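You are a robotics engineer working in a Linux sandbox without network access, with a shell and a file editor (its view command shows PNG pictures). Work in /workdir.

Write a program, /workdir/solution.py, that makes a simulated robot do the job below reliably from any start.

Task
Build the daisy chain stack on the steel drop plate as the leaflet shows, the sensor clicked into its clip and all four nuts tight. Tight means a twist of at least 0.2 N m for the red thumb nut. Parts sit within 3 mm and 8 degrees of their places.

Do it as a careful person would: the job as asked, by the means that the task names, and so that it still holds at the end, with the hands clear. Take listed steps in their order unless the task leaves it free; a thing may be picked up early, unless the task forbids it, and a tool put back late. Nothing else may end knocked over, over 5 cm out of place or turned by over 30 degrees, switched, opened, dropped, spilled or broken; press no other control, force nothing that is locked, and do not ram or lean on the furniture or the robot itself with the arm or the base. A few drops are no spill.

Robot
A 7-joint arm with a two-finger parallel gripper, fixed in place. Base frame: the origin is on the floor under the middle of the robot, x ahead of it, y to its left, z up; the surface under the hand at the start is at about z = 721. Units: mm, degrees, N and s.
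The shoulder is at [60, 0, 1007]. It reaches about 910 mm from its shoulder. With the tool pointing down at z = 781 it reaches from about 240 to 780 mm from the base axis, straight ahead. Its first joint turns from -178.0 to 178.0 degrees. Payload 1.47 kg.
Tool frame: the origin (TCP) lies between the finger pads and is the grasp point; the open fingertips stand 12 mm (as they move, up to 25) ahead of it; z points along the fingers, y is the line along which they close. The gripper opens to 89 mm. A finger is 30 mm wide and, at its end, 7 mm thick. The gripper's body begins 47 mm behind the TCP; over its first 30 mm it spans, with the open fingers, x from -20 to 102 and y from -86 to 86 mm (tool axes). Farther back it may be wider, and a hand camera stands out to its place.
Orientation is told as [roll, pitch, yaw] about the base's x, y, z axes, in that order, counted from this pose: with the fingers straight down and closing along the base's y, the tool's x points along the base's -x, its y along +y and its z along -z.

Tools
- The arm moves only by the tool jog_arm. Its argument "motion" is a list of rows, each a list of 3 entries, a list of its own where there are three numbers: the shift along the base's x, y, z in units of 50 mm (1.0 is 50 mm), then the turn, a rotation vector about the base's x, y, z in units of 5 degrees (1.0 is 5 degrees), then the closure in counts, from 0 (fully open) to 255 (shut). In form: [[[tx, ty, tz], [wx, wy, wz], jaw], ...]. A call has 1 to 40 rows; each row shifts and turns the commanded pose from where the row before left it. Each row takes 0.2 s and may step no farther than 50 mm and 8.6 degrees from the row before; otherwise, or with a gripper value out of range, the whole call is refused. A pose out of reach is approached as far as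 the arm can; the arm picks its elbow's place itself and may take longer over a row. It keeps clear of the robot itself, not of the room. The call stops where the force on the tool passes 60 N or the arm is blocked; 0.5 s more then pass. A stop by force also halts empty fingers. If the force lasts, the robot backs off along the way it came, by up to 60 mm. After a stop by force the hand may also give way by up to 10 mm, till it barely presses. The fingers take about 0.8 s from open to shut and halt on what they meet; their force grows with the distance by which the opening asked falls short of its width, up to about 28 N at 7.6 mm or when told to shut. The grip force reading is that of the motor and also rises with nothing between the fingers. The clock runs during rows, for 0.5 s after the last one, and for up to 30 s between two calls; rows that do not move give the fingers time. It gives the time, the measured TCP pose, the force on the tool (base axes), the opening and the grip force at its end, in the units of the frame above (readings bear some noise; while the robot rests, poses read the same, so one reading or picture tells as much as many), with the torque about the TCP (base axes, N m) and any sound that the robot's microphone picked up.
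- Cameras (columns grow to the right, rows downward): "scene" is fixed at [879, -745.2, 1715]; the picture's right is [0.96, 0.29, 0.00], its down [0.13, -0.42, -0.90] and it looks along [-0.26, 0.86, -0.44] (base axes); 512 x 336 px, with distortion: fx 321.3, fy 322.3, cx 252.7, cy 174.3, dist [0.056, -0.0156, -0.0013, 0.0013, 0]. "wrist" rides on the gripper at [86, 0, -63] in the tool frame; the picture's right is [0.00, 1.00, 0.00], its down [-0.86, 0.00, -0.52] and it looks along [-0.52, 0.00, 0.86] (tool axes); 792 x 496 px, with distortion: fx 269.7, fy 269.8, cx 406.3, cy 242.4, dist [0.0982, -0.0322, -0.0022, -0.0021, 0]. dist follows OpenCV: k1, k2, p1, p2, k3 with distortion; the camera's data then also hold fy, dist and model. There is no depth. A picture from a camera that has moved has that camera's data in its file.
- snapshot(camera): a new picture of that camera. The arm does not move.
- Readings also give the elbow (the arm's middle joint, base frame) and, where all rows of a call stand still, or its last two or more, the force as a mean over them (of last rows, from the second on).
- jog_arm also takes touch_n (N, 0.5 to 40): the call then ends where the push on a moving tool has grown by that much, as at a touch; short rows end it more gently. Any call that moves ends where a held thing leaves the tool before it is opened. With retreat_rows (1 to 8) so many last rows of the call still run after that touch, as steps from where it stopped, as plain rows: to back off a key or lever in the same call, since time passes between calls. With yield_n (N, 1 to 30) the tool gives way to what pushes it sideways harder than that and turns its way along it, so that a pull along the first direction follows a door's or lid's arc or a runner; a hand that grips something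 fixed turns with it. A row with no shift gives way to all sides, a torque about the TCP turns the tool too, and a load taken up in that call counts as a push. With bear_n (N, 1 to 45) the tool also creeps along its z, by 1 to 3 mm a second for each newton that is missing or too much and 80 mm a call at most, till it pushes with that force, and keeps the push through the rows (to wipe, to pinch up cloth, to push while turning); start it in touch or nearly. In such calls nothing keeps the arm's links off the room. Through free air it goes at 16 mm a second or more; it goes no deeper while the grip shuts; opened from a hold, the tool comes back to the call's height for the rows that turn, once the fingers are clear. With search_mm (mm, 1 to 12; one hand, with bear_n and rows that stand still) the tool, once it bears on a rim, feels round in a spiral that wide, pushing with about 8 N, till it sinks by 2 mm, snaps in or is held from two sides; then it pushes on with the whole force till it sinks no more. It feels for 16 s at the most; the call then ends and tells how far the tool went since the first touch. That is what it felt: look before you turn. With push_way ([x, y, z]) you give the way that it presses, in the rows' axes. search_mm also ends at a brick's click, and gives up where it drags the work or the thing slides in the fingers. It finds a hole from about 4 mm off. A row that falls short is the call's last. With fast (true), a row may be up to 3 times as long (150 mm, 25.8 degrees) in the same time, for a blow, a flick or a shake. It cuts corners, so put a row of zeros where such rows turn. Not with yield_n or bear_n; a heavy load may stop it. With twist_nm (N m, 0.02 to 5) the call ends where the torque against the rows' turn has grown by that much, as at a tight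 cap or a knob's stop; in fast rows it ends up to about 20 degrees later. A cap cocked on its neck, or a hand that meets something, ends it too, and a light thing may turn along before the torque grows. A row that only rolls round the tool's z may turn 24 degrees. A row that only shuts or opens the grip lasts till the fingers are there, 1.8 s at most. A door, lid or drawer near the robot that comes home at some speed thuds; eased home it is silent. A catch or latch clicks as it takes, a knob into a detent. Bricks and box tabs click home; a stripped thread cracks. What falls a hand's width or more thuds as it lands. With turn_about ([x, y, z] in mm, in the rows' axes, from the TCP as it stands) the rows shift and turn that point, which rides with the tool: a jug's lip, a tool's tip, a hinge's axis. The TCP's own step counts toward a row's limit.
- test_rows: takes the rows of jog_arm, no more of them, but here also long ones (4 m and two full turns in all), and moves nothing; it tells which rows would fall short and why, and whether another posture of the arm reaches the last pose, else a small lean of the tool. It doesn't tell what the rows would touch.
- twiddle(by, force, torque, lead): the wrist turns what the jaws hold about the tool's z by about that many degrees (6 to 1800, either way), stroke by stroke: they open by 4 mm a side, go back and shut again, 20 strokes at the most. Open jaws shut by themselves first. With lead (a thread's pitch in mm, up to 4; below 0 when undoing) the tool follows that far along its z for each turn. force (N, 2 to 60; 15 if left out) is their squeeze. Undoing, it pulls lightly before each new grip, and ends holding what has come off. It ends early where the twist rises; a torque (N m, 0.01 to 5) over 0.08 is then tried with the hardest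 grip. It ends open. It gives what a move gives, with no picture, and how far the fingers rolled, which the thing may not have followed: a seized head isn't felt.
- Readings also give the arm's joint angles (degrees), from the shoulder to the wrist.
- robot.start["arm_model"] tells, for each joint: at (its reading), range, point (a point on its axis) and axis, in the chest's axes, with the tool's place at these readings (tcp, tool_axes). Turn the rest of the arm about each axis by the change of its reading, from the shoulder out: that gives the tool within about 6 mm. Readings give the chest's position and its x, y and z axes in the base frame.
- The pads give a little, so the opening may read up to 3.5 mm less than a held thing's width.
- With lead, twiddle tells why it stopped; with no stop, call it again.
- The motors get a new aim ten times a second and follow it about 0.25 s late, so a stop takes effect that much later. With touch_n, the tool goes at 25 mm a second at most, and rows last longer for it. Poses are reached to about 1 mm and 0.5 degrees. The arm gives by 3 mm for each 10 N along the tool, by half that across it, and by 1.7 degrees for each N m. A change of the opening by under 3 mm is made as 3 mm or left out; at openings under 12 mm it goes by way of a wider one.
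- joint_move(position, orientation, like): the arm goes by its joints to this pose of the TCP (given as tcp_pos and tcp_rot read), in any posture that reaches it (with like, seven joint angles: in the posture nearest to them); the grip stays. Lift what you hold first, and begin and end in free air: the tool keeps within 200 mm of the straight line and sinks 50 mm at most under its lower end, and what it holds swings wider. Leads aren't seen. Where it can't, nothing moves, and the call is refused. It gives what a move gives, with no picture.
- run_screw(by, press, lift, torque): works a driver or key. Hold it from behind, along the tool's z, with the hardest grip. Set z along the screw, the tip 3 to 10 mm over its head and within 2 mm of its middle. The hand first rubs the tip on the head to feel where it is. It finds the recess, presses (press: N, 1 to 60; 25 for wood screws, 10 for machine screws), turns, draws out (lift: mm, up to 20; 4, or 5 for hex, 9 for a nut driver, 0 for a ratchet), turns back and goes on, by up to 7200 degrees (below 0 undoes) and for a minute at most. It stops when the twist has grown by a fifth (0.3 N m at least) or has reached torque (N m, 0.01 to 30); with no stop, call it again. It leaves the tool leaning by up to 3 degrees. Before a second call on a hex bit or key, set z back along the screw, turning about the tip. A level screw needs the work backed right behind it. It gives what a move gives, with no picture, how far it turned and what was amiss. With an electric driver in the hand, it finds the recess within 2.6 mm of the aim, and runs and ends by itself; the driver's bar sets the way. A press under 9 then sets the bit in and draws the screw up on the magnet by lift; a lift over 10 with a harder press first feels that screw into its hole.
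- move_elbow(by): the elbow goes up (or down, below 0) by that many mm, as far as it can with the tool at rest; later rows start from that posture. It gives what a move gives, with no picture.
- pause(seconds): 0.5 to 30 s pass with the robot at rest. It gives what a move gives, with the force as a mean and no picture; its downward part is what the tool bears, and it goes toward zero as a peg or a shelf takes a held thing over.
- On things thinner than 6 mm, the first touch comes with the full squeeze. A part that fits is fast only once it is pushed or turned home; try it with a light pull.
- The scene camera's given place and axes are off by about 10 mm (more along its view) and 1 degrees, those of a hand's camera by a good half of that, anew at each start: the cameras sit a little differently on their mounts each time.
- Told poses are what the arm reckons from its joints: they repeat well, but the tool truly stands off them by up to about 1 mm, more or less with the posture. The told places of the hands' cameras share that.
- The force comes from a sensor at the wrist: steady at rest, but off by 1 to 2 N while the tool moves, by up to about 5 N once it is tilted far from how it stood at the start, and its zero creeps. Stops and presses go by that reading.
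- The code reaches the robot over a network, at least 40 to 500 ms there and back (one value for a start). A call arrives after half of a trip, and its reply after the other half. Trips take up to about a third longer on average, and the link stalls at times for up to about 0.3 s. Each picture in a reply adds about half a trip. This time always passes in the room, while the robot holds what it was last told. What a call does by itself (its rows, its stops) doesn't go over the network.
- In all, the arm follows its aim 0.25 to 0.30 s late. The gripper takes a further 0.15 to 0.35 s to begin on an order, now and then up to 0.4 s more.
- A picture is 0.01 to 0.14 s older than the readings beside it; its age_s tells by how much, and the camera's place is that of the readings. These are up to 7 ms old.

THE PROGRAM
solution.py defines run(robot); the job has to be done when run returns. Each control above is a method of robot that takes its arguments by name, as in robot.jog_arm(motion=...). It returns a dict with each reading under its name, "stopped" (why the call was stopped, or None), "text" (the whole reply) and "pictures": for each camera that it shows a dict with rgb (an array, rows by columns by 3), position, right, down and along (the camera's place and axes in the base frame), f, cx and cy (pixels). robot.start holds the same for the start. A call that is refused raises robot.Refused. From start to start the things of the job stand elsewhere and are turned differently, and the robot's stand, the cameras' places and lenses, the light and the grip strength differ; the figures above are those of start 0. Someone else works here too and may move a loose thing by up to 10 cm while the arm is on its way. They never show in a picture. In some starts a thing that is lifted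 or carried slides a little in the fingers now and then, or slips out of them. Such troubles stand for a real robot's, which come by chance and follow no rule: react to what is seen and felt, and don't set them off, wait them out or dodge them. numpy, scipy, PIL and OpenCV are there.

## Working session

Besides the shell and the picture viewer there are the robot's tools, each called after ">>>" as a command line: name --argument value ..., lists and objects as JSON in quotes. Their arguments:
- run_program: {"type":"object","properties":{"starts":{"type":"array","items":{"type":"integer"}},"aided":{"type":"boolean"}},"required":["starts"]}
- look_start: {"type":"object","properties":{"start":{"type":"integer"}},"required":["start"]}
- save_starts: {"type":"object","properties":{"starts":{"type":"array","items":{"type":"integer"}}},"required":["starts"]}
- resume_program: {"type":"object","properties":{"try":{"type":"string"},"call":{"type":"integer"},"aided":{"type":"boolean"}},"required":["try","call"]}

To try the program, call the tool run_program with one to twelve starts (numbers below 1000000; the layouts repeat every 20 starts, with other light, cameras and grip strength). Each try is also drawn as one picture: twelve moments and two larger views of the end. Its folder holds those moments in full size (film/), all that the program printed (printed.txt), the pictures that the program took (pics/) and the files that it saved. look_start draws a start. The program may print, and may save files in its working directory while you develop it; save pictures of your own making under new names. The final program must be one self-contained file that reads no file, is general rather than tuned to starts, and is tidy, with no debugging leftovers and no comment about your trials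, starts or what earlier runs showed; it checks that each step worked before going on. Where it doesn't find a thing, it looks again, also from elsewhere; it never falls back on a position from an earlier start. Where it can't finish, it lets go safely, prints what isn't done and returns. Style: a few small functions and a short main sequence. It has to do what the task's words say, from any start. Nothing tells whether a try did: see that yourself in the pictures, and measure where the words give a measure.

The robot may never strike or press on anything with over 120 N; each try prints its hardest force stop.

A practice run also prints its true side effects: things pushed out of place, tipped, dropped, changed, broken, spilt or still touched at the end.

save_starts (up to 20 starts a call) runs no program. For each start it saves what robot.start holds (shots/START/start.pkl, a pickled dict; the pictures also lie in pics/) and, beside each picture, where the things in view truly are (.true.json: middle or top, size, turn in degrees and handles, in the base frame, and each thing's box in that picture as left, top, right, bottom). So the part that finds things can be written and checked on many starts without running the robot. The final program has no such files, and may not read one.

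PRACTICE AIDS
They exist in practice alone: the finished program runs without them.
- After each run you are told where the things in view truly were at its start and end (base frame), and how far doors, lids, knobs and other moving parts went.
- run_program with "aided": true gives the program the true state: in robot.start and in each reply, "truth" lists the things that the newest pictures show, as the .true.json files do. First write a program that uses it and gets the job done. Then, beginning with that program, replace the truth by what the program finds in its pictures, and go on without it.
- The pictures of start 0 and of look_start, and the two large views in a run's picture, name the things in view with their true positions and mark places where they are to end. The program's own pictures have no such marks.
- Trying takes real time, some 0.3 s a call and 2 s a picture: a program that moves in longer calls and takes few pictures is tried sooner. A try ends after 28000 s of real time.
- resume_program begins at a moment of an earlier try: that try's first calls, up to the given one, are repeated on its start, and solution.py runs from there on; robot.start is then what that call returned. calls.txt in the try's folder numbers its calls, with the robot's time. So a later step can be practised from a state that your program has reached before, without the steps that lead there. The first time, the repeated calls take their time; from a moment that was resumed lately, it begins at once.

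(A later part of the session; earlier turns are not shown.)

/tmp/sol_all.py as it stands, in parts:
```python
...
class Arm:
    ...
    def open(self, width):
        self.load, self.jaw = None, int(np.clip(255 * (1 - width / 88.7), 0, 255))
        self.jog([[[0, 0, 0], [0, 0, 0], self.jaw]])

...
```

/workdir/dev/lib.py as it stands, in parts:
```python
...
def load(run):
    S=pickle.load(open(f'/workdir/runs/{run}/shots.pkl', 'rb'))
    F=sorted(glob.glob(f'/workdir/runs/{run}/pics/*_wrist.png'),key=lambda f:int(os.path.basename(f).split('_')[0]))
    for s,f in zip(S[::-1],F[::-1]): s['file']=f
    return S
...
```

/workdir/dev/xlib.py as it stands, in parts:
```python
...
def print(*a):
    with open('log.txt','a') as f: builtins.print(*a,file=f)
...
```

>>> run_program --starts '[46,48,63,64,65,69,71,72]' --aided true

```text
start 46: the program ran to its end; ended at 1074 s after 638 calls; force stops 0; side effects: none; picture: runs/020_start46/film.png
truly, at the start (base frame, mm): short silver spacer middle [704.0, -23.0, 733.0], turned -159.0 degrees; long brass spacer middle [620.0, 376.0, 739.0], turned 113.0 degrees; short silver spacer middle [579.0, -78.0, 733.0], turned -21.0 degrees; long brass spacer middle [489.0, 108.0, 739.0], turned -177.0 degrees; short silver spacer middle [388.0, 238.0, 733.0], turned 12.0 degrees; long brass spacer middle [316.0, -6.0, 739.0], turned 146.0 degrees; short silver spacer middle [615.0, 47.0, 739.0], turned 73.0 degrees; long brass spacer middle [378.0, 325.0, 739.0], turned -148.0 degrees; green daisy chain board middle [322.0, 437.0, 736.0], turned -112.0 degrees; blue daisy chain board middle [553.0, 470.0, 736.0], turned -178.0 degrees; red thumb nut middle [639.0, 217.0, 735.0], turned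 7.0 degrees; red thumb nut middle [468.0, -109.0, 735.0], turned 18.0 degrees; red thumb nut middle [482.0, 26.0, 741.0], turned -144.0 degrees; red thumb nut middle [323.0, 146.0, 735.0], turned 140.0 degrees; purple shock sensor middle [637.0, 324.0, 735.0], turned 24.0 degrees; steel drop plate middle [472.0, 231.0, 758.0], turned -84.0 degrees
truly, at the end (base frame, mm): long brass spacer middle [506.0, 194.0, 767.0], turned -155.0 degrees; green daisy chain board middle [471.0, 246.0, 761.0], turned -85.0 degrees; blue daisy chain board middle [471.0, 247.0, 787.0], turned -85.0 degrees; red thumb nut middle [639.0, 217.0, 735.0], turned 7.0 degrees; red thumb nut middle [468.0, -109.0, 735.0], turned 18.0 degrees; red thumb nut middle [482.0, 26.0, 741.0], turned -144.0 degrees; red thumb nut middle [323.0, 146.0, 735.0], turned 140.0 degrees; purple shock sensor middle [480.0, 152.0, 753.0], turned 96.0 degrees; steel drop plate middle [472.0, 231.0, 758.0], turned -84.0 degrees; red banana plug middle [538.0, -189.0, 733.0], turned -84.0 degrees; daisy chain stack leaflet middle [803.0, 319.0, 860.0], turned -91.0 degrees; red test lead middle [423.0, -220.0, 730.0]; red banana plug middle [544.0, -245.0, 733.0], turned -89.0 degrees

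start 48: the program ran to its end; ended at 1112 s after 766 calls; force stops 0; side effects: none; picture: runs/020_start48/film.png
truly, at the start (base frame, mm): short silver spacer middle [501.0, 464.0, 719.0], turned 3.0 degrees; long brass spacer middle [459.0, 365.0, 731.0], turned -175.0 degrees; short silver spacer middle [382.0, 409.0, 719.0], turned 66.0 degrees; long brass spacer middle [449.0, 507.0, 725.0], turned -163.0 degrees; short silver spacer middle [430.0, 137.0, 719.0], turned -111.0 degrees; long brass spacer middle [457.0, 281.0, 731.0], turned 104.0 degrees; short silver spacer middle [170.0, 390.0, 719.0], turned 151.0 degrees; long brass spacer middle [546.0, 441.0, 725.0], turned 162.0 degrees; green daisy chain board middle [34.0, 497.0, 721.0], turned 4.0 degrees; blue daisy chain board middle [115.0, 654.0, 721.0], turned -60.0 degrees; red thumb nut middle [361.0, 593.0, 720.0], turned -69.0 degrees; red thumb nut middle [535.0, 277.0, 720.0], turned -46.0 degrees; red thumb nut middle [408.0, 464.0, 720.0], turned 49.0 degrees; red thumb nut middle [320.0, 327.0, 720.0], turned 155.0 degrees; purple shock sensor middle [311.0, 536.0, 721.0], turned 154.0 degrees; steel drop plate middle [258.0, 455.0, 743.0], turned -38.0 degrees
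truly, at the end (base frame, mm): green daisy chain board middle [244.0, 465.0, 747.0], turned -38.0 degrees; blue daisy chain board middle [244.0, 465.0, 772.0], turned -38.0 degrees; red thumb nut middle [361.0, 593.0, 720.0], turned -69.0 degrees; red thumb nut middle [535.0, 277.0, 720.0], turned -46.0 degrees; red thumb nut middle [408.0, 464.0, 720.0], turned 49.0 degrees; red thumb nut middle [320.0, 327.0, 720.0], turned 155.0 degrees; purple shock sensor middle [320.0, 406.0, 739.0], turned 143.0 degrees; steel drop plate middle [258.0, 455.0, 743.0], turned -38.0 degrees; daisy chain stack leaflet middle [491.0, 701.0, 845.0], turned -33.0 degrees

start 63: the program ran to its end; ended at 1592 s after 859 calls; force stops 0; side effects: bw black lead a was pushed out of place; picture: runs/020_start63/film.png
truly, at the start (base frame, mm): short silver spacer middle [439.0, 235.0, 725.0], turned 90.0 degrees; long brass spacer middle [289.0, 306.0, 725.0], turned 82.0 degrees; short silver spacer middle [474.0, 283.0, 725.0], turned -164.0 degrees; long brass spacer middle [509.0, 165.0, 725.0], turned 148.0 degrees; short silver spacer middle [545.0, 545.0, 719.0], turned -126.0 degrees; long brass spacer middle [548.0, 354.0, 731.0], turned -165.0 degrees; short silver spacer middle [605.0, 302.0, 719.0], turned 132.0 degrees; long brass spacer middle [722.0, 396.0, 725.0], turned -71.0 degrees; green daisy chain board middle [129.0, 594.0, 721.0], turned 35.0 degrees; blue daisy chain board middle [220.0, 460.0, 721.0], turned -71.0 degrees; red thumb nut middle [508.0, 391.0, 727.0], turned 71.0 degrees; red thumb nut middle [344.0, 401.0, 720.0], turned -128.0 degrees; red thumb nut middle [369.0, 240.0, 720.0], turned 174.0 degrees; purple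 shock sensor middle [273.0, 752.0, 721.0], turned -167.0 degrees; steel drop plate middle [354.0, 512.0, 743.0], turned -47.0 degrees
truly, at the end (base frame, mm): 
Stopped: no loose silver spacer was found. Not fitted: silver spacer, green board, brass spacer, brass spacer, brass spacer, brass spacer, blue board

start 64: the program ran to its end; ended at 1111 s after 590 calls; force stops 0; side effects: none; picture: runs/020_start64/film.png
truly, at the start (base frame, mm): short silver spacer middle [396.0, 296.0, 730.0], turned -89.0 degrees; long brass spacer middle [439.0, 541.0, 736.0], turned 90.0 degrees; long brass spacer middle [513.0, 536.0, 736.0], turned 78.0 degrees; short silver spacer middle [680.0, 295.0, 730.0], turned 30.0 degrees; long brass spacer middle [468.0, 465.0, 736.0], turned 104.0 degrees; short silver spacer middle [310.0, 337.0, 730.0], turned 126.0 degrees; long brass spacer middle [240.0, 354.0, 736.0], turned -178.0 degrees; green daisy chain board middle [312.0, 782.0, 732.0], turned 44.0 degrees; blue daisy chain board middle [247.0, 648.0, 732.0], turned -32.0 degrees; red thumb nut middle [500.0, 293.0, 737.0], turned -120.0 degrees; red thumb nut middle [720.0, 247.0, 731.0], turned 1.0 degrees; red thumb nut middle [532.0, 140.0, 731.0], turned 168.0 degrees; red thumb nut middle [336.0, 285.0, 731.0], turned -166.0 degrees; purple shock sensor middle [419.0, 624.0, 732.0], turned 70.0 degrees; steel drop plate middle [373.0, 452.0, 754.0], turned -46.0 degrees
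truly, at the end (base frame, mm): long brass spacer middle [422.0, 442.0, 763.0], turned -122.0 degrees; long brass spacer middle [380.0, 403.0, 763.0], turned 163.0 degrees; green daisy chain board middle [363.0, 463.0, 758.0], turned 134.0 degrees; blue daisy chain board middle [362.0, 463.0, 783.0], turned -46.0 degrees; red thumb nut middle [500.0, 293.0, 737.0], turned -120.0 degrees; red thumb nut middle [720.0, 247.0, 731.0], turned 1.0 degrees; red thumb nut middle [532.0, 140.0, 731.0], turned 168.0 degrees; red thumb nut middle [336.0, 285.0, 731.0], turned -166.0 degrees; purple shock sensor middle [428.0, 395.0, 750.0], turned -46.0 degrees; steel drop plate middle [373.0, 451.0, 754.0], turned -46.0 degrees; red banana plug middle [672.0, 193.0, 730.0], turned -48.0 degrees; red test lead middle [599.0, 78.0, 726.0]; red banana plug middle [688.0, 122.0, 730.0], turned -34.0 degrees

start 65: the program ran to its end; ended at 1158 s after 777 calls; force stops 0; side effects: none; picture: runs/020_start65/film.png
truly, at the start (base frame, mm): short silver spacer middle [508.0, 194.0, 730.0], turned 119.0 degrees; long brass spacer middle [268.0, 279.0, 736.0], turned -22.0 degrees; short silver spacer middle [255.0, 374.0, 730.0], turned -22.0 degrees; long brass spacer middle [316.0, 684.0, 736.0], turned 144.0 degrees; short silver spacer middle [387.0, 180.0, 730.0], turned 178.0 degrees; long brass spacer middle [310.0, 373.0, 736.0], turned -85.0 degrees; short silver spacer middle [581.0, 250.0, 730.0], turned 164.0 degrees; long brass spacer middle [283.0, 338.0, 736.0], turned 51.0 degrees; green daisy chain board middle [109.0, 461.0, 732.0], turned 97.0 degrees; blue daisy chain board middle [203.0, 661.0, 732.0], turned 56.0 degrees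; red thumb nut middle [428.0, 318.0, 737.0], turned 4.0 degrees; red thumb nut middle [452.0, 514.0, 731.0], turned -122.0 degrees; red thumb nut middle [442.0, 626.0, 731.0], turned 108.0 degrees; red thumb nut middle [395.0, 601.0, 731.0], turned 123.0 degrees; purple shock sensor middle [127.0, 712.0, 732.0], turned 1.0 degrees; steel drop plate middle [289.0, 500.0, 754.0], turned -39.0 degrees
truly, at the end (base frame, mm): green daisy chain board middle [277.0, 511.0, 758.0], turned -39.0 degrees; blue daisy chain board middle [277.0, 511.0, 784.0], turned -39.0 degrees; red thumb nut middle [428.0, 318.0, 737.0], turned 4.0 degrees; red thumb nut middle [452.0, 514.0, 731.0], turned -122.0 degrees; purple shock sensor middle [351.0, 450.0, 750.0], turned -127.0 degrees; steel drop plate middle [289.0, 500.0, 754.0], turned -39.0 degrees

start 69: the program ran to its end; ended at 735 s after 483 calls; force stops 0; side effects: none; picture: runs/020_start69/film.png
truly, at the start (base frame, mm): short silver spacer middle [425.0, 554.0, 727.0], turned 14.0 degrees; long brass spacer middle [624.0, 282.0, 733.0], turned -154.0 degrees; short silver spacer middle [479.0, 72.0, 727.0], turned 169.0 degrees; long brass spacer middle [677.0, 281.0, 733.0], turned -44.0 degrees; long brass spacer middle [629.0, 399.0, 733.0], turned 125.0 degrees; long brass spacer middle [398.0, 147.0, 733.0], turned 100.0 degrees; green daisy chain board middle [262.0, 335.0, 729.0], turned -45.0 degrees; blue daisy chain board middle [193.0, 636.0, 729.0], turned -44.0 degrees; red thumb nut middle [383.0, 597.0, 728.0], turned -30.0 degrees; red thumb nut middle [662.0, 474.0, 728.0], turned 133.0 degrees; red thumb nut middle [311.0, 603.0, 728.0], turned -132.0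 degrees; red thumb nut middle [452.0, 493.0, 728.0], turned 179.0 degrees; red test lead middle [517.0, 108.0, 723.0]; red banana plug middle [593.0, 219.0, 727.0], turned -54.0 degrees; red banana plug middle [641.0, 111.0, 727.0], turned -75.0 degrees; steel drop plate middle [315.0, 463.0, 751.0], turned -45.0 degrees
truly, at the end (base frame, mm): short silver spacer middle [285.0, 535.0, 741.0], turned -150.0 degrees; long brass spacer middle [624.0, 282.0, 733.0], turned -154.0 degrees; short silver spacer middle [322.0, 415.0, 741.0], turned -157.0 degrees; long brass spacer middle [677.0, 281.0, 733.0], turned -44.0 degrees; short silver spacer middle [363.0, 455.0, 741.0], turned 41.0 degrees; long brass spacer middle [629.0, 399.0, 733.0], turned 125.0 degrees; short silver spacer middle [244.0, 494.0, 741.0], turned -153.0 degrees; long brass spacer middle [398.0, 147.0, 733.0], turned 100.0 degrees; green daisy chain board middle [177.0, 452.0, 737.0], turned -104.0 degrees; blue daisy chain board middle [193.0, 636.0, 729.0], turned -44.0 degrees; red thumb nut middle [383.0, 597.0, 728.0], turned -30.0 degrees; red thumb nut middle [662.0, 474.0, 728.0], turned 133.0 degrees; red thumb nut middle [311.0, 603.0, 728.0], turned -132.0 degrees; red thumb nut middle [452.0, 493.0, 728.0], turned 179.0 degrees; purple shock sensor middle [371.0, 407.0, 747.0], turned 133.0 degrees; steel drop plate middle [315.0, 463.0, 751.0], turned -45.0 degrees
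Stopped: something is in the hand's way. Not fitted: green board, brass spacer, brass spacer, brass spacer, brass spacer, blue board

start 71: the program ran to its end; ended at 1256 s after 863 calls; force stops 0; side effects: none; picture: runs/020_start71/film.png
truly, at the start (base frame, mm): short silver spacer middle [671.0, 365.0, 720.0], turned -143.0 degrees; long brass spacer middle [280.0, 398.0, 726.0], turned 161.0 degrees; short silver spacer middle [426.0, 547.0, 720.0], turned 50.0 degrees; long brass spacer middle [281.0, 316.0, 726.0], turned 127.0 degrees; short silver spacer middle [321.0, 600.0, 720.0], turned -35.0 degrees; long brass spacer middle [482.0, 298.0, 732.0], turned 88.0 degrees; short silver spacer middle [350.0, 559.0, 720.0], turned -129.0 degrees; long brass spacer middle [344.0, 280.0, 726.0], turned -37.0 degrees; green daisy chain board middle [77.0, 520.0, 722.0], turned -79.0 degrees; blue daisy chain board middle [209.0, 678.0, 722.0], turned -44.0 degrees; red thumb nut middle [384.0, 305.0, 721.0], turned -28.0 degrees; red thumb nut middle [578.0, 222.0, 721.0], turned -94.0 degrees; red thumb nut middle [467.0, 520.0, 721.0], turned -116.0 degrees; red thumb nut middle [548.0, 390.0, 727.0], turned -57.0 degrees; purple shock sensor middle [341.0, 700.0, 722.0], turned 148.0 degrees; steel drop plate middle [333.0, 454.0, 744.0], turned -38.0 degrees
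truly, at the end (base frame, mm): long brass spacer middle [346.0, 406.0, 753.0], turned 63.0 degrees; long brass spacer middle [383.0, 452.0, 753.0], turned 32.0 degrees; green daisy chain board middle [321.0, 464.0, 748.0], turned -38.0 degrees; blue daisy chain board middle [321.0, 464.0, 774.0], turned -39.0 degrees; red thumb nut middle [384.0, 305.0, 721.0], turned -28.0 degrees; red thumb nut middle [578.0, 222.0, 721.0], turned -94.0 degrees; red thumb nut middle [548.0, 390.0, 727.0], turned -57.0 degrees; purple shock sensor middle [395.0, 405.0, 740.0], turned 143.0 degrees; steel drop plate middle [333.0, 454.0, 744.0], turned -38.0 degrees; daisy chain stack leaflet middle [612.0, 638.0, 846.0], turned -30.0 degrees; red test lead middle [641.0, 90.0, 716.0]

start 72: the program ran to its end; ended at 697 s after 469 calls; force stops 0; side effects: none; picture: runs/020_start72/film.png
truly, at the start (base frame, mm): short silver spacer middle [490.0, 483.0, 732.0], turned -163.0 degrees; long brass spacer middle [359.0, 596.0, 738.0], turned -164.0 degrees; short silver spacer middle [374.0, 141.0, 732.0], turned -163.0 degrees; long brass spacer middle [268.0, 354.0, 738.0], turned -11.0 degrees; short silver spacer middle [124.0, 522.0, 732.0], turned -38.0 degrees; long brass spacer middle [520.0, 531.0, 738.0], turned -160.0 degrees; short silver spacer middle [288.0, 313.0, 732.0], turned 38.0 degrees; long brass spacer middle [448.0, 341.0, 744.0], turned -145.0 degrees; green daisy chain board middle [285.0, 681.0, 735.0], turned -144.0 degrees; blue daisy chain board middle [133.0, 714.0, 735.0], turned 65.0 degrees; red thumb nut middle [532.0, 232.0, 734.0], turned -151.0 degrees; red thumb nut middle [416.0, 285.0, 740.0], turned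 112.0 degrees; red thumb nut middle [413.0, 559.0, 734.0], turned 39.0 degrees; red thumb nut middle [390.0, 222.0, 740.0], turned 154.0 degrees; purple shock sensor middle [406.0, 634.0, 734.0], turned -175.0 degrees; steel drop plate middle [283.0, 478.0, 757.0], turned -46.0 degrees
truly, at the end (base frame, mm): short silver spacer middle [212.0, 509.0, 746.0], turned -1.0 degrees; long brass spacer middle [359.0, 596.0, 738.0], turned -164.0 degrees; short silver spacer middle [290.0, 429.0, 746.0], turned -126.0 degrees; short silver spacer middle [254.0, 549.0, 746.0], turned -48.0 degrees; long brass spacer middle [520.0, 531.0, 738.0], turned -160.0 degrees; short silver spacer middle [331.0, 469.0, 746.0], turned 44.0 degrees; long brass spacer middle [448.0, 341.0, 744.0], turned -145.0 degrees; green daisy chain board middle [256.0, 486.0, 779.0], turned -46.0 degrees; blue daisy chain board middle [133.0, 714.0, 735.0], turned 65.0 degrees; red thumb nut middle [532.0, 232.0, 734.0], turned -151.0 degrees; red thumb nut middle [416.0, 285.0, 740.0], turned 112.0 degrees; red thumb nut middle [413.0, 559.0, 734.0], turned 39.0 degrees; red thumb nut middle [390.0, 222.0, 740.0], turned 154.0 degrees; purple shock sensor middle [338.0, 421.0, 753.0], turned 134.0 degrees; steel drop plate middle [283.0, 478.0, 757.0], turned -46.0 degrees
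Stopped: no loose green board was found. Not fitted: green board, brass spacer, brass spacer, brass spacer, brass spacer, blue board
```

```bash
cd /workdir; dev/M 020 | cut -c1-160
```

```text
== 020_start46 done at: 256 306 348 392 441 613 659 699 792 867 1069 
  INJECTED DROP green @272
  INJECTED DROP brass @434
  INJECTED DROP blue @543
== 020_start48 done at: 199 276 313 482 606 684 718 790 842 882 1107 
  INJECTED DROP silver @133,222
  pick.grasp the silver spacer has moved @243,260,277,348
  INJECTED DROP green @420
  put_on.line_up the brass spacer has slid in the fingers @512
  INJECTED DROP blue @635
  put_on.line_up the blue board has slid in the fingers @687,720
== 020_start63 done at: 295 380 479 579 
  INJECTED DROP sensor @83
  pick.grasp the silver spacer has moved @186
  INJECTED DROP silver @215,241,298
  pick.grasp the silver spacer isn't gripped squarely @382,401,420,475,525
  pick.grasp the silver spacer has moved @618
  locate no loose silver spacer was found @727,858
== 020_start64 done at: 420 471 510 563 633 791 840 904 986 1038 1104 
  INJECTED DROP sensor @99
  INJECTED DROP silver @259,287
  INJECTED DROP green @343
  INJECTED DROP brass @509
== 020_start65 done at: 325 360 434 465 610 732 769 804 902 937 1153 
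  INJECTED DROP sensor @99
  INJECTED DROP silver @248,306
  INJECTED DROP green @417
  pick.grasp the brass spacer has moved @552
  INJECTED DROP blue @655
  put_on.line_up the blue board has slid in the fingers @731
== 020_start69 done at: 171 214 260 316 356 
  INJECTED DROP silver @116
  pick.grasp.travel.move the arm didn't get where it was sent @168
  INJECTED DROP green @254
  locate no loose green board was found @290
  fetch the green board won't stand upright @419
  set_down.travel something is in the hand's way @462
  recover.set_down.travel something is in the hand's way @466,470,474,478,482
== 020_start71 done at: 201 244 288 433 516 597 635 795 1093 1127 1250 
  INJECTED DROP green @339
  INJECTED DROP brass @427,609
  INJECTED DROP blue @787
== 020_start72 done at: 189 225 262 309 346 
  INJECTED DROP green @247
  locate no loose green board was found @282,312,342,372,402,432,468
```

```bash
cd /workdir && cat dev/C.py dev/P.py | head -50; W=210 dev/L 020_start69 285 470 | grep "find green\|grasp.rate\|shut\|set_down.feel\|MISHAP\|TRUE\|set_down.travel" | head -50; W=900 dev/L 020_start69 166 169 | tail -4
```

```text
# python dev/C.py run:n[:x,y,z][:half] ... crops round a base point (default: between the fingertips)
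exec(open('/workdir/dev/lib.py').read())
ims=[]
for a in sys.argv[1:]:
    a=a.split(':'); run=a[0]; s=[s for s in load(run) if s['n']<=int(a[1])][-1]
    v=shot(run,s); p=np.array(eval(a[2]),float) if len(a)>2 and a[2] else s['r']['tcp_pos']+rpy(s['r']['tcp_rot'])@[0,0,40]
    h=int(a[3]) if len(a)>3 else 70
    u=v.project(p[None])[0].clip([h,h],[792-h,496-h]).astype(int)
    im=cv2.resize(np.clip(v.rgb*v.gain,0,255).astype(np.uint8)[u[1]-h:u[1]+h,u[0]-h:u[0]+h,::-1],(320,320),interpolation=cv2.INTER_CUBIC)
    cv2.putText(im,run[9:]+' %d'%s['n'],(3,18),0,.6,(0,0,255),2); ims.append(im)
sheet(ims,cols=min(5,len(ims)),size=(320,320))
# python dev/P.py run n n n ... : whole pictures with plate / load outlines
exec(open('/workdir/dev/lib.py').read())
run=sys.argv[1]; ns=list(map(int,sys.argv[2:])); ims=[]
for s in load(run):
    if s['n'] in ns:
        v=shot(run,s); im=np.clip(v.rgb*v.gain,0,255).astype(np.uint8)[...,::-1].copy()
        if os.environ.get('O'):
          for o in [unpk(s['plate']), s['load'] and held(s)]:
            if o:
                for u in v.edges_of(o)[1]: cv2.circle(im,tuple(int(a) for a in u*16),8,(255,255,0),-1,cv2.LINE_AA,4)
        cv2.putText(im,str(s['n']),(5,25),0,.8,(0,0,255),2); ims.append(im)
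sheet(ims,cols=min(len(ims),2 if len(ims)<=4 else 3),size=(792,496) if len(ims)<=4 else (560,350))
290 423 > take_stock.find green board: 
290 423 > take_stock.search.find green board: 
290 423 MISHAP locate no loose green board was found
320 464 > take_stock.find green board: 
320 464 > take_stock.search.find green board: green [181.85 518.56 751.79] yaw -52.1 tilt 28.0/128 s=0.51
324 477 > look_closely.search.find green board: green [182.22 518.7 751.77] yaw -52.2 tilt 27.9/127 s=0.58
329 486 > grasp.rate green [182.26 518.64 751.77] yaw -52.2 tilt 27.9/127 s=0.61 loc [-132.6 -54.87 31.07]
331 490 grasp.shut.open [174.0 529.9 778.4] [-0.8 -28.0 -52.1] F [0.1 0.3 0.5] w 12.7 J7 -27 
332 490 TRUE held off [0.21 0.19 0.02] tilt 28
335 494 set_down.travel [176.7 451.1 870.8] [-0.3 0.0 -104.6] F [0.0 -0.1 -0.3] w 12.7 J7 2 foot [-88.88 -106.44 120.03] 
336 499 set_down.travel {touch_n: 8} [173.4 452.0 765.2] [-0.3 -0.1 -104.5] F [0.3 -0.5 -0.6] w 12.7 J7 6 foot [-91.82 -108.19 14.43] 
337 501 set_down.feel {touch_n: 3} [173.5 452.4 764.5] [-0.2 0.0 -104.5] F [-0.3 -0.7 0.9] w 12.7 J7 6 foot [-92.02 -107.76 13.73] STOP 3: touch
344 507 > look_closely.search.find green board: green [174.18 453.38 728.8 ] yaw -104.3 tilt 5.9/-135 s=0.64
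349 514 > grasp.rate green [174.42 453.38 728.8 ] yaw -104.4 tilt 5.9/-135 s=0.70 loc [-91.89 -106.48 8.1 ]
351 518 grasp.shut.open [171.6 451.5 758.1] [2.9 4.9 -104.1] F [-0.7 -0.3 0.1] w 13.3 J7 15 
352 518 TRUE held off [0.07 -0.08 0.01] tilt 6
355 521 set_down.travel [174.5 452.1 870.4] [0.0 0.0 -104.2] F [-0.4 -0.1 -0.3] w 13.3 J7 2 foot [-90.9 -107.4 120.21] 
356 526 set_down.travel {touch_n: 8} [175.3 451.5 764.6] [0.0 -0.1 -104.2] F [0.0 0.0 -0.7] w 12.7 J7 6 foot [-89.88 -107.3 14.41] 
357 527 set_down.feel {touch_n: 3} [175.1 451.8 763.4] [0.0 0.1 -104.2] F [-0.7 -0.4 1.0] w 12.7 J7 6 foot [-90.29 -107.14 13.21] STOP 3: touch
364 533 > look_closely.search.find green board: green [175.73 451.52 728.31] yaw -104.0 tilt 5.8/-135 s=0.64
369 540 > grasp.rate green [175.67 451.49 728.31] yaw -104.0 tilt 5.8/-135 s=0.67 loc [-89.68 -106.94 7.61]
371 544 grasp.shut.open [172.6 449.2 757.5] [2.8 5.1 -103.9] F [0.0 -0.4 0.7] w 13.3 J7 14 
372 544 TRUE held off [0.07 0.89 -0.43] tilt 6
375 547 set_down.travel [175.0 451.3 870.9] [-0.1 -0.1 -104.3] F [0.2 0.4 0.1] w 13.3 J7 2 foot [-90.25 -107.25 120.78] 
376 552 set_down.travel {touch_n: 8} [174.8 451.2 764.7] [-0.1 -0.1 -104.4] F [-0.1 0.0 -0.7] w 12.7 J7 6 foot [-90.32 -107.46 14.58] 
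377 554 set_down.feel {touch_n: 3} [175.0 451.5 763.4] [-0.1 0.0 -104.3] F [-0.5 -0.4 0.6] w 12.7 J7 6 foot [-90.42 -107.06 13.28] STOP 3: touch
384 560 > look_closely.search.find green board: green [175.57 451.6 728.12] yaw -103.8 tilt 5.7/-136 s=0.64
389 569 > grasp.rate green [175.91 451.55 728.12] yaw -103.8 tilt 5.7/-136 s=0.67 loc [-89.55 -106.72 7.42]
391 573 grasp.shut.open [173.2 449.6 757.6] [3.0 5.1 -103.9] F [-0.5 -0.2 0.7] w 13.3 J7 15 
392 573 TRUE held off [-0.08 0.33 -0.64] tilt 6
395 576 set_down.travel [175.3 452.2 870.9] [0.0 0.0 -104.4] F [0.1 0.1 -0.3] w 13.3 J7 2 foot [-90.46 -106.66 120.54] 
396 581 set_down.travel {touch_n: 8} [175.0 451.8 764.2] [0.0 0.0 -104.4] F [0.0 -0.1 -0.3] w 12.7 J7 6 foot [-90.39 -107.16 13.84] 
397 582 set_down.feel {touch_n: 3} [175.1 451.9 763.5] [0.0 0.1 -104.4] F [0.1 -0.4 0.5] w 12.7 J7 6 foot [-90.42 -106.97 13.14] STOP 3: touch
404 589 > look_closely.search.find green board: green [175.61 451.87 728.42] yaw -104.3 tilt 5.8/-135 s=0.63
409 596 > grasp.rate green [175.83 451.99 728.42] yaw -104.3 tilt 5.8/-135 s=0.68 loc [-89.92 -106.46 7.72]
411 600 grasp.shut.open [173.1 449.7 758.7] [2.8 5.0 -104.2] F [-0.3 0.2 0.2] w 12.7 J7 15 
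412 600 TRUE held off [0.53 0.21 -0.3 ] tilt 6
415 602 set_down.travel [174.8 451.4 870.8] [-0.1 0.1 -104.3] F [-0.5 -0.1 -0.6] w 12.7 J7 2 foot [-90.44 -107.37 119.61] 
416 607 set_down.travel {touch_n: 8} [175.5 451.2 764.6] [-0.1 0.1 -104.3] F [-0.2 -0.1 -0.5] w 12.7 J7 6 foot [-89.8 -107.01 13.41] 
417 609 set_down.feel {touch_n: 3} [175.6 451.6 764.1] [-0.1 0.2 -104.3] F [-0.2 -0.5 1.0] w 12.7 J7 6 foot [-90.04 -106.61 12.91] STOP 3: touch
419 611 MISHAP fetch the green board wont stand upright
430 620 > look_closely.search.find green board: green [176.37 452.18 728.53] yaw -104.2 tilt 5.9/-135 s=0.64
435 627 > grasp.rate green [176. 452.19 728.53] yaw -104.2 tilt 5.9/-135 s=0.67 loc [-90.93 -106.07 7.83]
437 632 grasp.shut.open [173.8 450.2 758.4] [3.2 5.1 -104.1] F [-0.1 -0.3 1.0] w 12.7 J7 15 
438 632 TRUE held off [-0.42 0.74 -0.21] tilt 6
441 634 set_down.travel [175.5 451.4 870.9] [-0.1 -0.2 -104.1] F [-0.1 -0.2 -0.6] w 12.7 J7 2 foot [-90.63 -107.25 120.18] 
442 639 set_down.travel {touch_n: 8} [175.6 451.3 765.3] [0.0 -0.1 -104.1] F [-0.3 0.0 -0.2] w 12.7 J7 7 foot [-90.47 -107.18 14.58] 
443 640 set_down.feel {touch_n: 3} [175.7 451.1 764.4] [0.0 0.0 -104.1] F [-0.6 -0.3 0.6] w 12.7 J7 7 foot [-90.28 -107.21 13.68] STOP 2: touch
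450 647 > look_closely.search.find green board: green [175.93 450.7 728.31] yaw -103.9 tilt 5.7/-135 s=0.64
455 654 > grasp.rate green [175.92 450.33 728.31] yaw -103.9 tilt 5.7/-135 s=0.67 loc [-89.67 -107.44 7.61]
168 274 grasp.travel [47.9 530.4 835.6] [-0.1 0.2 172.2] F [-0.3 0.5 -0.3] w 29.9 J7 87 STOP 16: the arm was blocked (arm near the robots body)
168 274 MISHAP grasp.travel the arm didnt get where it was sent
168 274 TEXT time: 273.5 | tcp_pos: [47.9 530.4 835.6] | tcp_rot: [-0.1 0.2 172.2] | force: [-0.3 0.5 -0.3] | torque: [-0.08 -0.05 -0.01] | grip_width: 29.9 | finger_force: 0.2 | joint angles: [-57.7 -24.5 146.4 112.4 17.7 48.1 87.0] | elbow: [-2.0 152.0 1254.9] | joints allow a turn about the tools z of: [0.0 -270.0] | chest position: [-0.1 0.1 1007.1] | chest axes: [[1.0 0.0 0.0] [0.0 1.0 0.0] [0.0 0.0 1.0]] | stops so far: 1 | 16: the arm was blocked (arm near the robots body); the commanded pose is now the measured one
169 275 recover.let_go.open [47.9 530.4 835.7] [-0.1 0.2 172.2] F [-0.3 0.6 -0.2] w 42.1 J7 87 
```

```bash
cd /workdir && W=210 dev/L 020_start72 240 315 | grep -v "travel" | head -30; python dev/P.py 020_start72 252 254 258 260
```

```text
240 366 > grasp.rate green [284.55 681.63 726.73] yaw -144.2 tilt 0.0/-142 s=0.62 loc [-144.43 143.77 -0.17]
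241 369 grasp {touch_n: 4} [283.3 679.9 755.7] [-0.2 -5.0 35.6] F [0.2 -0.1 0.0] w 29.1 J7 -129 
242 370 grasp.shut.open [283.4 679.9 756.7] [-0.3 -4.9 35.6] F [-0.1 0.1 0.3] w 13.1 J7 -129 
243 370 TRUE held off [-0.03 0.08 0.03] tilt 0
243 370 > sight_load 0.4
246 381 TRUE held off [0.04 -0.49 0.03] tilt 0
249 389 recover.let_go.open [485.5 376.9 876.0] [-0.1 -5.0 133.9] F [0.1 0.1 0.0] w 25.9 J7 82 
254 394 > on_seat.follow_plate steel [282.1 477.69 726.9 ] yaw -45.9 tilt 0.0/-11 s=0.34 match 0.34
254 394 > on_seat.rate green [271.88 488.29 752.64] yaw -45.9 tilt 0.0/-11 s=0.01 loc [-14.73 0.04 25.74]
259 400 > look_closely.search.find green board: 
259 400 > look_closely.search.find green board: 
259 400 > look_closely.rate green [484.55 378.02 726.82] yaw -0.1 tilt 0.9/106 s=0.00 loc [212.49 75.92 -0.08]
282 425 > take_stock.find green board: 
282 425 > take_stock.search.find.propped_pose.rate green [804.54 271.23 744.52] yaw -13.7 tilt 59.8/-64 s=0.11 loc [511.95 231.25 17.62]
282 425 > take_stock.search.find.propped_pose.rate green [248.68 487.76 766.34] yaw -12.2 tilt 64.2/43 s=0.09 loc [-30.51 -16.98 39.44]
282 425 > take_stock.search.find.propped_pose.rate green [355.56 750.96 814.35] yaw 34.7 tilt 48.8/31 s=0.09 loc [-145.01 243. 87.45]
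282 425 > take_stock.search.find green board: 
282 425 MISHAP locate no loose green board was found
283 436 recover.let_go.open [-33.5 527.9 962.6] [-0.2 30.2 -80.0] F [0.2 -0.2 0.2] w 89.0 J7 -6 
288 440 > on_seat.follow_plate steel [283.72 477.53 726.9 ] yaw -46.0 tilt 0.0/-12 s=0.31 match 0.31
288 440 > on_seat.rate green [271.64 487.96 753.8 ] yaw -46.0 tilt 0.0/-13 s=0.03 loc [-15.89 -1.45 26.9 ]
312 466 > take_stock.find green board: 
312 466 > take_stock.search.find.propped_pose.rate green [799.78 221.99 811.4 ] yaw -43.2 tilt 8.5/-105 s=0.07 loc [542.18 194.04 84.5 ]
312 466 > take_stock.search.find.propped_pose.rate green [250.3 480.7 774.78] yaw -46.0 tilt 62.8/44 s=0.54 loc [-25.48 -21.85 47.88]
312 466 > take_stock.search.find.propped_pose.rate green [392.49 814.09 766.63] yaw -90.8 tilt 122.1/-164 s=0.32 loc [-166.73 311.94 39.73]
312 466 > take_stock.search.find green board: 
312 466 MISHAP locate no loose green board was found
313 479 recover.let_go.open [174.2 535.1 962.7] [0.2 29.8 -101.5] F [0.2 -0.1 0.4] w 89.0 J7 -2 
```

View /tmp/a.png

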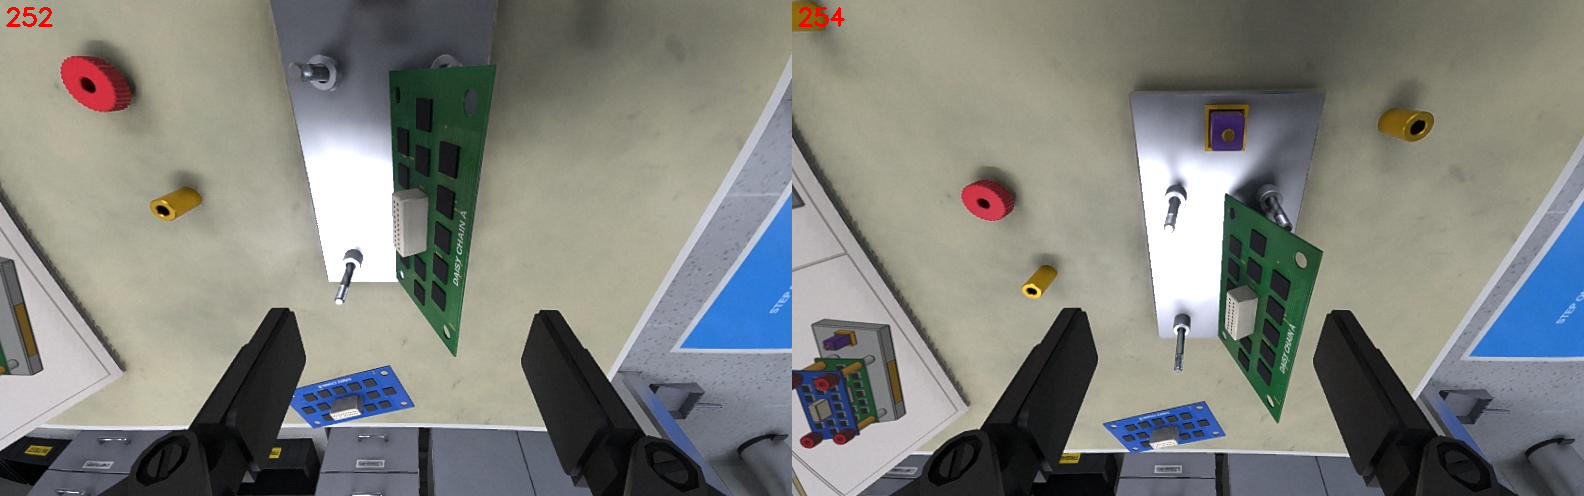

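```bash
cd /workdir && W=200 dev/L 020_start69 254 290 | grep propped; for r in "020_start48 222 350" "020_start63 298 640"; do echo == $r; W=200 dev/L $r | grep "grasp.rate\|grasp.shut\|set_down.feel\|MISHAP\|grasp.travel {" | sed 's/F \[[^]]*\]//; s/J7 -*[0-9]*//'; done
```

```text
290 423 > take_stock.search.find.propped_pose.rate green [179.08 519.42 746.77] yaw 129.7 tilt 27.8/133 s=0.21 loc [-135.54 -56.56 26.07]
290 423 > take_stock.search.find.propped_pose.rate green [825.06 196.42 801.24] yaw 166.1 tilt 64.9/60 s=0.02 loc [549.07 173.52 80.54]
290 423 > take_stock.search.find.propped_pose.rate green [431.8 805.43 666.23] yaw -82.4 tilt 44.5/51 s=0.02 loc [-160.02 324.32 -54.47]
== 020_start48 222 350
242 360 grasp.travel {touch_n: 8} [170.7 416.3 770.0] [-0.3 40.0 -120.3]  w 29.5  
243 360 > grasp.rate silver [180.5 434.88 711.4 ] yaw 0.0 tilt 0.0/119 s=0.03 loc [-49.72 -62.02 -0. ]
243 360 MISHAP grasp the silver spacer has moved
259 384 grasp.travel {touch_n: 8} [162.3 424.7 769.8] [0.0 39.8 -150.2]  w 30.4  
260 384 > grasp.rate silver [179.82 434.2 711.4 ] yaw 0.0 tilt 0.0/87 s=0.09 loc [-49.47 -62.81 -0. ]
260 384 MISHAP grasp the silver spacer has moved
276 408 grasp.travel {touch_n: 8} [170.1 417.0 769.9] [-0.2 39.7 -120.2]  w 30.4  
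277 408 > grasp.rate silver [180.78 434.53 711.4 ] yaw 0.0 tilt 0.0/135 s=0.03 loc [-48.65 -61.91 -0. ]
277 408 MISHAP grasp the silver spacer has moved
305 456 grasp.travel {touch_n: 8} [500.5 462.7 767.5] [-0.2 -0.1 151.7]  w 30.0  
306 456 > grasp.rate silver [499.05 463.34 711.4 ] yaw 0.0 tilt 0.0/157 s=0.56 loc [183.34 156.87 0. ]
308 460 grasp.shut.open [499.4 462.2 738.6] [-0.2 -0.1 151.7]  w 13.7  
347 528 grasp.travel {touch_n: 8} [167.0 424.7 770.2] [0.0 -30.1 44.6]  w 30.0  
348 528 > grasp.rate silver [180.14 435.17 711.4 ] yaw 0.0 tilt 0.0/-145 s=0.06 loc [-50.05 -62.13 -0. ]
348 528 MISHAP grasp the silver spacer has moved
== 020_start63 298 640
322 554 grasp.travel {touch_n: 8} [450.1 315.4 775.2] [0.2 0.0 -140.8]  w 30.0  
323 554 > grasp.rate silver [448.99 315.42 719.1 ] yaw -0.0 tilt 0.0/-13 s=0.50 loc [208.44 -63.48 6. ]
325 558 grasp.shut.open [450.3 315.4 747.5] [0.2 0.1 -140.8]  w 14.0  
379 649 grasp.travel {touch_n: 8} [270.8 483.3 771.3] [-0.1 40.4 -144.6]  w 29.5  
380 649 > grasp.rate silver [286.8 494.2 713.1] yaw 0.0 tilt 0.0/178 s=0.45 loc [-33.2 -61.41 -0. ]
382 653 grasp.shut.open [270.0 483.1 744.0] [-0.1 40.4 -144.6]  w 0.0  
382 653 MISHAP grasp the silver spacer isnt gripped squarely
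398 680 grasp.travel {touch_n: 8} [274.8 479.1 771.3] [-0.1 40.3 -129.7]  w 29.5  
399 680 > grasp.rate silver [288.55 494.39 713.1 ] yaw -0.0 tilt 0.0/-149 s=0.51 loc [-31.94 -59.97 -0. ]
401 684 grasp.shut.open [274.6 478.4 743.7] [-0.1 40.3 -129.7]  w 0.0  
401 684 MISHAP grasp the silver spacer isnt gripped squarely
417 710 grasp.travel {touch_n: 8} [270.5 485.1 771.7] [-0.3 39.9 -144.9]  w 30.4  
418 710 > grasp.rate silver [287.84 495.91 713.1 ] yaw -0.0 tilt 0.0/-138 s=0.46 loc [-33.5 -59.55 -0. ]
420 714 grasp.shut.open [270.7 484.8 743.2] [-0.3 39.9 -144.9]  w 0.0  
420 714 MISHAP grasp the silver spacer isnt gripped squarely
444 764 grasp.travel {touch_n: 8} [805.8 73.9 772.5] [-0.2 -15.2 43.7]  w 30.0  
445 764 > grasp.rate silver [805.93 72.17 720. ] yaw -93.5 tilt 90.0/44 s=0.21 loc [628.6 41.67 6.9 ]
447 768 grasp.shut.open [806.5 71.7 743.3] [-0.2 -15.2 43.7]  w 12.0  
453 785 set_down.feel {touch_n: 3} [559.3 241.5 744.6] [0.1 -14.9 -94.8]  w 12.0  foot [337.97 -29.22 8.2 ] STOP 13: touch
472 830 grasp.travel {touch_n: 8} [274.1 486.1 771.5] [-0.1 39.6 -145.0]  w 30.4  
473 830 > grasp.rate silver [290.65 497.54 713.1 ] yaw 0.0 tilt 0.0/163 s=0.44 loc [-31.93 -59.03 -0. ]
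475 834 grasp.shut.open [272.9 485.9 743.8] [-0.1 39.6 -145.0]  w 0.0  
475 834 MISHAP grasp the silver spacer isnt gripped squarely
522 923 grasp.travel {touch_n: 8} [278.0 488.8 772.5] [-0.3 -30.0 35.3]  w 30.0  
523 923 > grasp.rate silver [291. 498.47 713.1 ] yaw -0.0 tilt 0.0/-112 s=0.41 loc [-32.14 -58.65 -0. ]
525 927 grasp.shut.open [278.2 489.2 746.8] [-0.2 -30.1 35.3]  w 0.0  
525 927 MISHAP grasp the silver spacer isnt gripped squarely
596 1056 grasp.travel {touch_n: 8} [558.5 241.9 771.7] [-0.2 -25.1 -92.7]  w 30.0  
597 1056 > grasp.rate silver [558.44 231.19 720. ] yaw -159.3 tilt 90.0/87 s=0.19 loc [345.8 -35.15 6.9 ]
599 1061 grasp.shut.open [558.2 245.1 743.5] [-0.2 -25.2 -92.7]  w 12.0  
605 1075 set_down.feel {touch_n: 3} [580.5 66.9 745.7] [-0.1 64.8 94.9]  w 12.0  foot [502.78 -140.74 18.63] STOP 8: touch
617 1098 grasp.travel {touch_n: 8} [579.2 68.8 771.5] [-0.4 -24.8 -77.1]  w 29.5  
618 1098 > grasp.rate silver [581.03 58.97 720. ] yaw -153.3 tilt 90.0/103 s=0.16 loc [490.17 -131.72 6.9 ]
618 1098 MISHAP grasp the silver spacer has moved
```

```bash
cd /workdir && python dev/C.py 020_start48:243:180,434,717 020_start48:260:180,434,717 020_start48:348:180,434,717 020_start48:238:180,434,717:40 020_start48:372:180,434,717 020_start63:380:287,494,719 020_start63:473:290,497,719 020_start63:523:290,497,719 020_start63:440:806,76,720:50 020_start63:445:806,76,720; W=200 dev/L 020_start63 377 383;  W=240 dev/L 020_start63 425 445 | grep find; W=200 dev/L 020_start48 349 400 | grep "grasp\|set_down" | head; python - <<'EOF'
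exec(open('/workdir/dev/lib.py').read())
for r,n in (('020_start48',238),('020_start48',243),('020_start63',380),('020_start63',445)):
    s=[s for s in load(r) if s['n']<=n][-1]; print(r,s['n'],[(t['name'],t['centre'],t.get('tilt')) for t in s['truth'] if 'centre' in t and ('silver' in t['name'] or 'plug' in t['name'])])
EOF
```

```text
377 643 grasp.open [327.4 474.4 827.9] [0.0 0.2 -114.5] F [0.2 0.4 0.8] w 29.5 J7 -1 
378 646 grasp.travel [270.5 483.4 828.1] [-0.1 40.4 -144.5] F [0.1 0.3 1.1] w 29.5 J7 118 
379 649 grasp.travel {touch_n: 8} [270.8 483.3 771.3] [-0.1 40.4 -144.6] F [0.3 0.3 1.2] w 29.5 J7 148 
380 649 > grasp.rate silver [286.8 494.2 713.1] yaw 0.0 tilt 0.0/178 s=0.45 loc [-33.2 -61.41 -0. ]
381 652 grasp {touch_n: 4} [269.9 483.1 744.0] [-0.1 40.4 -144.6] F [0.3 0.4 0.9] w 29.5 J7 155 
382 653 grasp.shut.open [270.0 483.1 744.0] [-0.1 40.4 -144.6] F [0.3 0.1 1.0] w 0.0 J7 155 
382 653 MISHAP grasp the silver spacer isnt gripped squarely
383 654 recover.let_go.open [270.0 483.1 744.0] [0.0 40.4 -144.6] F [0.3 0.2 1.1] w 26.0 J7 155 
432 727 > look_closely.search.find silver spacer: silver [290.76 497.52 713.1 ] yaw 0.0 tilt 0.0/-172 s=0.43
432 727 > look_closely.search.find silver spacer: silver [329.9 586.43 727.1 ] yaw 0.0 tilt 0.0/157 s=0.46 | silver [404.28 502.18 727.1 ] yaw -0.0 tilt 0.0/-147 s=0.44 | silver [286.27 547.9 727.1 ] yaw 0.0 tilt 0.0/90 s=0.31 | silver [391
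432 727 > look_closely.search.find silver spacer: silver [404.66 502.23 727.1 ] yaw 0.0 tilt 0.0/-133 s=0.44 | silver [290.76 497.52 713.1 ] yaw 0.0 tilt 0.0/-172 s=0.43 | silver [330.02 586.67 727.1 ] yaw -0.0 tilt 0.0/104 s=0.42 | silver 
432 727 > look_closely.search.find silver spacer: silver [329.9 586.43 727.1 ] yaw 0.0 tilt 0.0/157 s=0.46 | silver [404.28 502.18 727.1 ] yaw -0.0 tilt 0.0/-147 s=0.44 | silver [286.27 547.9 727.1 ] yaw 0.0 tilt 0.0/90 s=0.31 | silver [391
436 735 > look_closely.search.find silver spacer: silver [404. 502.87 727.1 ] yaw -0.0 tilt 0.0/85 s=0.29
436 735 > look_closely.search.find silver spacer: silver [329.7 586.5 727.1] yaw 0.0 tilt 0.0/-124 s=0.44 | silver [286.12 547.9 727.1 ] yaw -0.0 tilt 0.0/-64 s=0.30 | silver [404.02 502.84 727.1 ] yaw -0.0 tilt 0.0/93 s=0.29
436 735 > look_closely.search.find silver spacer: silver [326.88 588.06 719.1 ] yaw 0.0 tilt 0.0/-144 s=0.37 | silver [290.45 497.84 713.1 ] yaw -0.0 tilt 0.0/151 s=0.34 | silver [286.4 547.87 727.1 ] yaw -0.0 tilt 0.0/-28 s=0.30 | silver [
436 735 > look_closely.search.find silver spacer: silver [329.7 586.5 727.1] yaw 0.0 tilt 0.0/-124 s=0.44 | silver [286.12 547.9 727.1 ] yaw -0.0 tilt 0.0/-64 s=0.30 | silver [404.02 502.84 727.1 ] yaw -0.0 tilt 0.0/93 s=0.29
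440 747 > look_closely.search.find silver spacer: silver [806.29 72.61 720. ] yaw -92.1 tilt 90.0/44 s=0.29
440 747 > look_closely.search.find silver spacer: silver [806.29 72.61 720. ] yaw -92.1 tilt 90.0/44 s=0.29 | silver [844.19 31.63 720. ] yaw -51.9 tilt 90.0/43 s=0.28
362 550 grasp.open [222.6 421.3 826.4] [-0.1 0.0 -105.5] F [-0.1 0.0 0.0] w 30.0 J7 -2 
363 552 grasp.travel [174.2 427.7 826.4] [-0.2 0.2 -135.7] F [-0.2 -0.1 -0.2] w 30.0 J7 34 
364 555 grasp.travel {touch_n: 8} [173.7 428.0 767.3] [-0.3 0.2 -135.5] F [-0.1 0.0 -0.1] w 30.0 J7 37 
365 555 > grasp.rate silver [180.33 435. 711.4 ] yaw 0.0 tilt 0.0/-171 s=0.34 loc [-48.43 -63.47 -0. ]
366 558 grasp {touch_n: 4} [173.9 428.1 739.9] [-0.3 0.2 -135.6] F [-0.1 -0.1 0.1] w 30.0 J7 39 
367 559 grasp.shut.open [173.9 428.1 739.9] [-0.3 0.2 -135.6] F [0.1 -0.1 0.3] w 13.2 J7 39 
371 562 set_down.travel [102.1 393.8 826.7] [-0.3 0.2 -96.1] F [-0.1 0.4 0.1] w 13.2 J7 -1 foot [-89.57 -136.27 86.83] 
372 566 set_down.travel {touch_n: 8} [102.2 393.5 755.7] [-0.3 0.2 -96.2] F [-0.2 0.1 -0.1] w 13.2 J7 8 foot [-89.29 -136.43 15.83] 
373 569 set_down.feel {touch_n: 3} [102.6 393.1 739.8] [-0.3 0.2 -96.3] F [0.0 0.3 0.2] w 13.2 J7 10 foot [-88.71 -136.49 -0.07] STOP 14: touch
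374 571 set_down.open [102.6 393.1 739.8] [-0.3 0.2 -96.3] F [-0.1 0.3 -0.2] w 29.2 J7 10 
020_start48 238 [('short silver spacer', [501.0, 464.0, 719.0], 0), ('short silver spacer', [308.0, 453.0, 733.0], 0), ('short silver spacer', [220.0, 522.0, 733.0], 0), ('short silver spacer', [181.0, 436.0, 719.0], 0)]
020_start48 243 [('short silver spacer', [501.0, 464.0, 719.0], 0), ('short silver spacer', [308.0, 453.0, 733.0], 0), ('short silver spacer', [220.0, 522.0, 733.0], 0), ('short silver spacer', [181.0, 436.0, 719.0], 0)]
020_start63 380 [('short silver spacer', [403.0, 502.0, 733.0], 0), ('short silver spacer', [285.0, 544.0, 733.0], 0), ('short silver spacer', [326.0, 584.0, 733.0], 0), ('short silver spacer', [288.0, 494.0, 719.0], 180)]
020_start63 445 [('black banana plug', [807.0, 73.0, 719.0], 90), ('yellow banana plug', [808.0, 146.0, 719.0], 90), ('yellow banana plug', [764.0, 193.0, 719.0], 90), ('red banana plug', [733.0, 203.0, 719.0], 90), ('red banana plug', [700.0, 248.0, 719.0], 90)]
```

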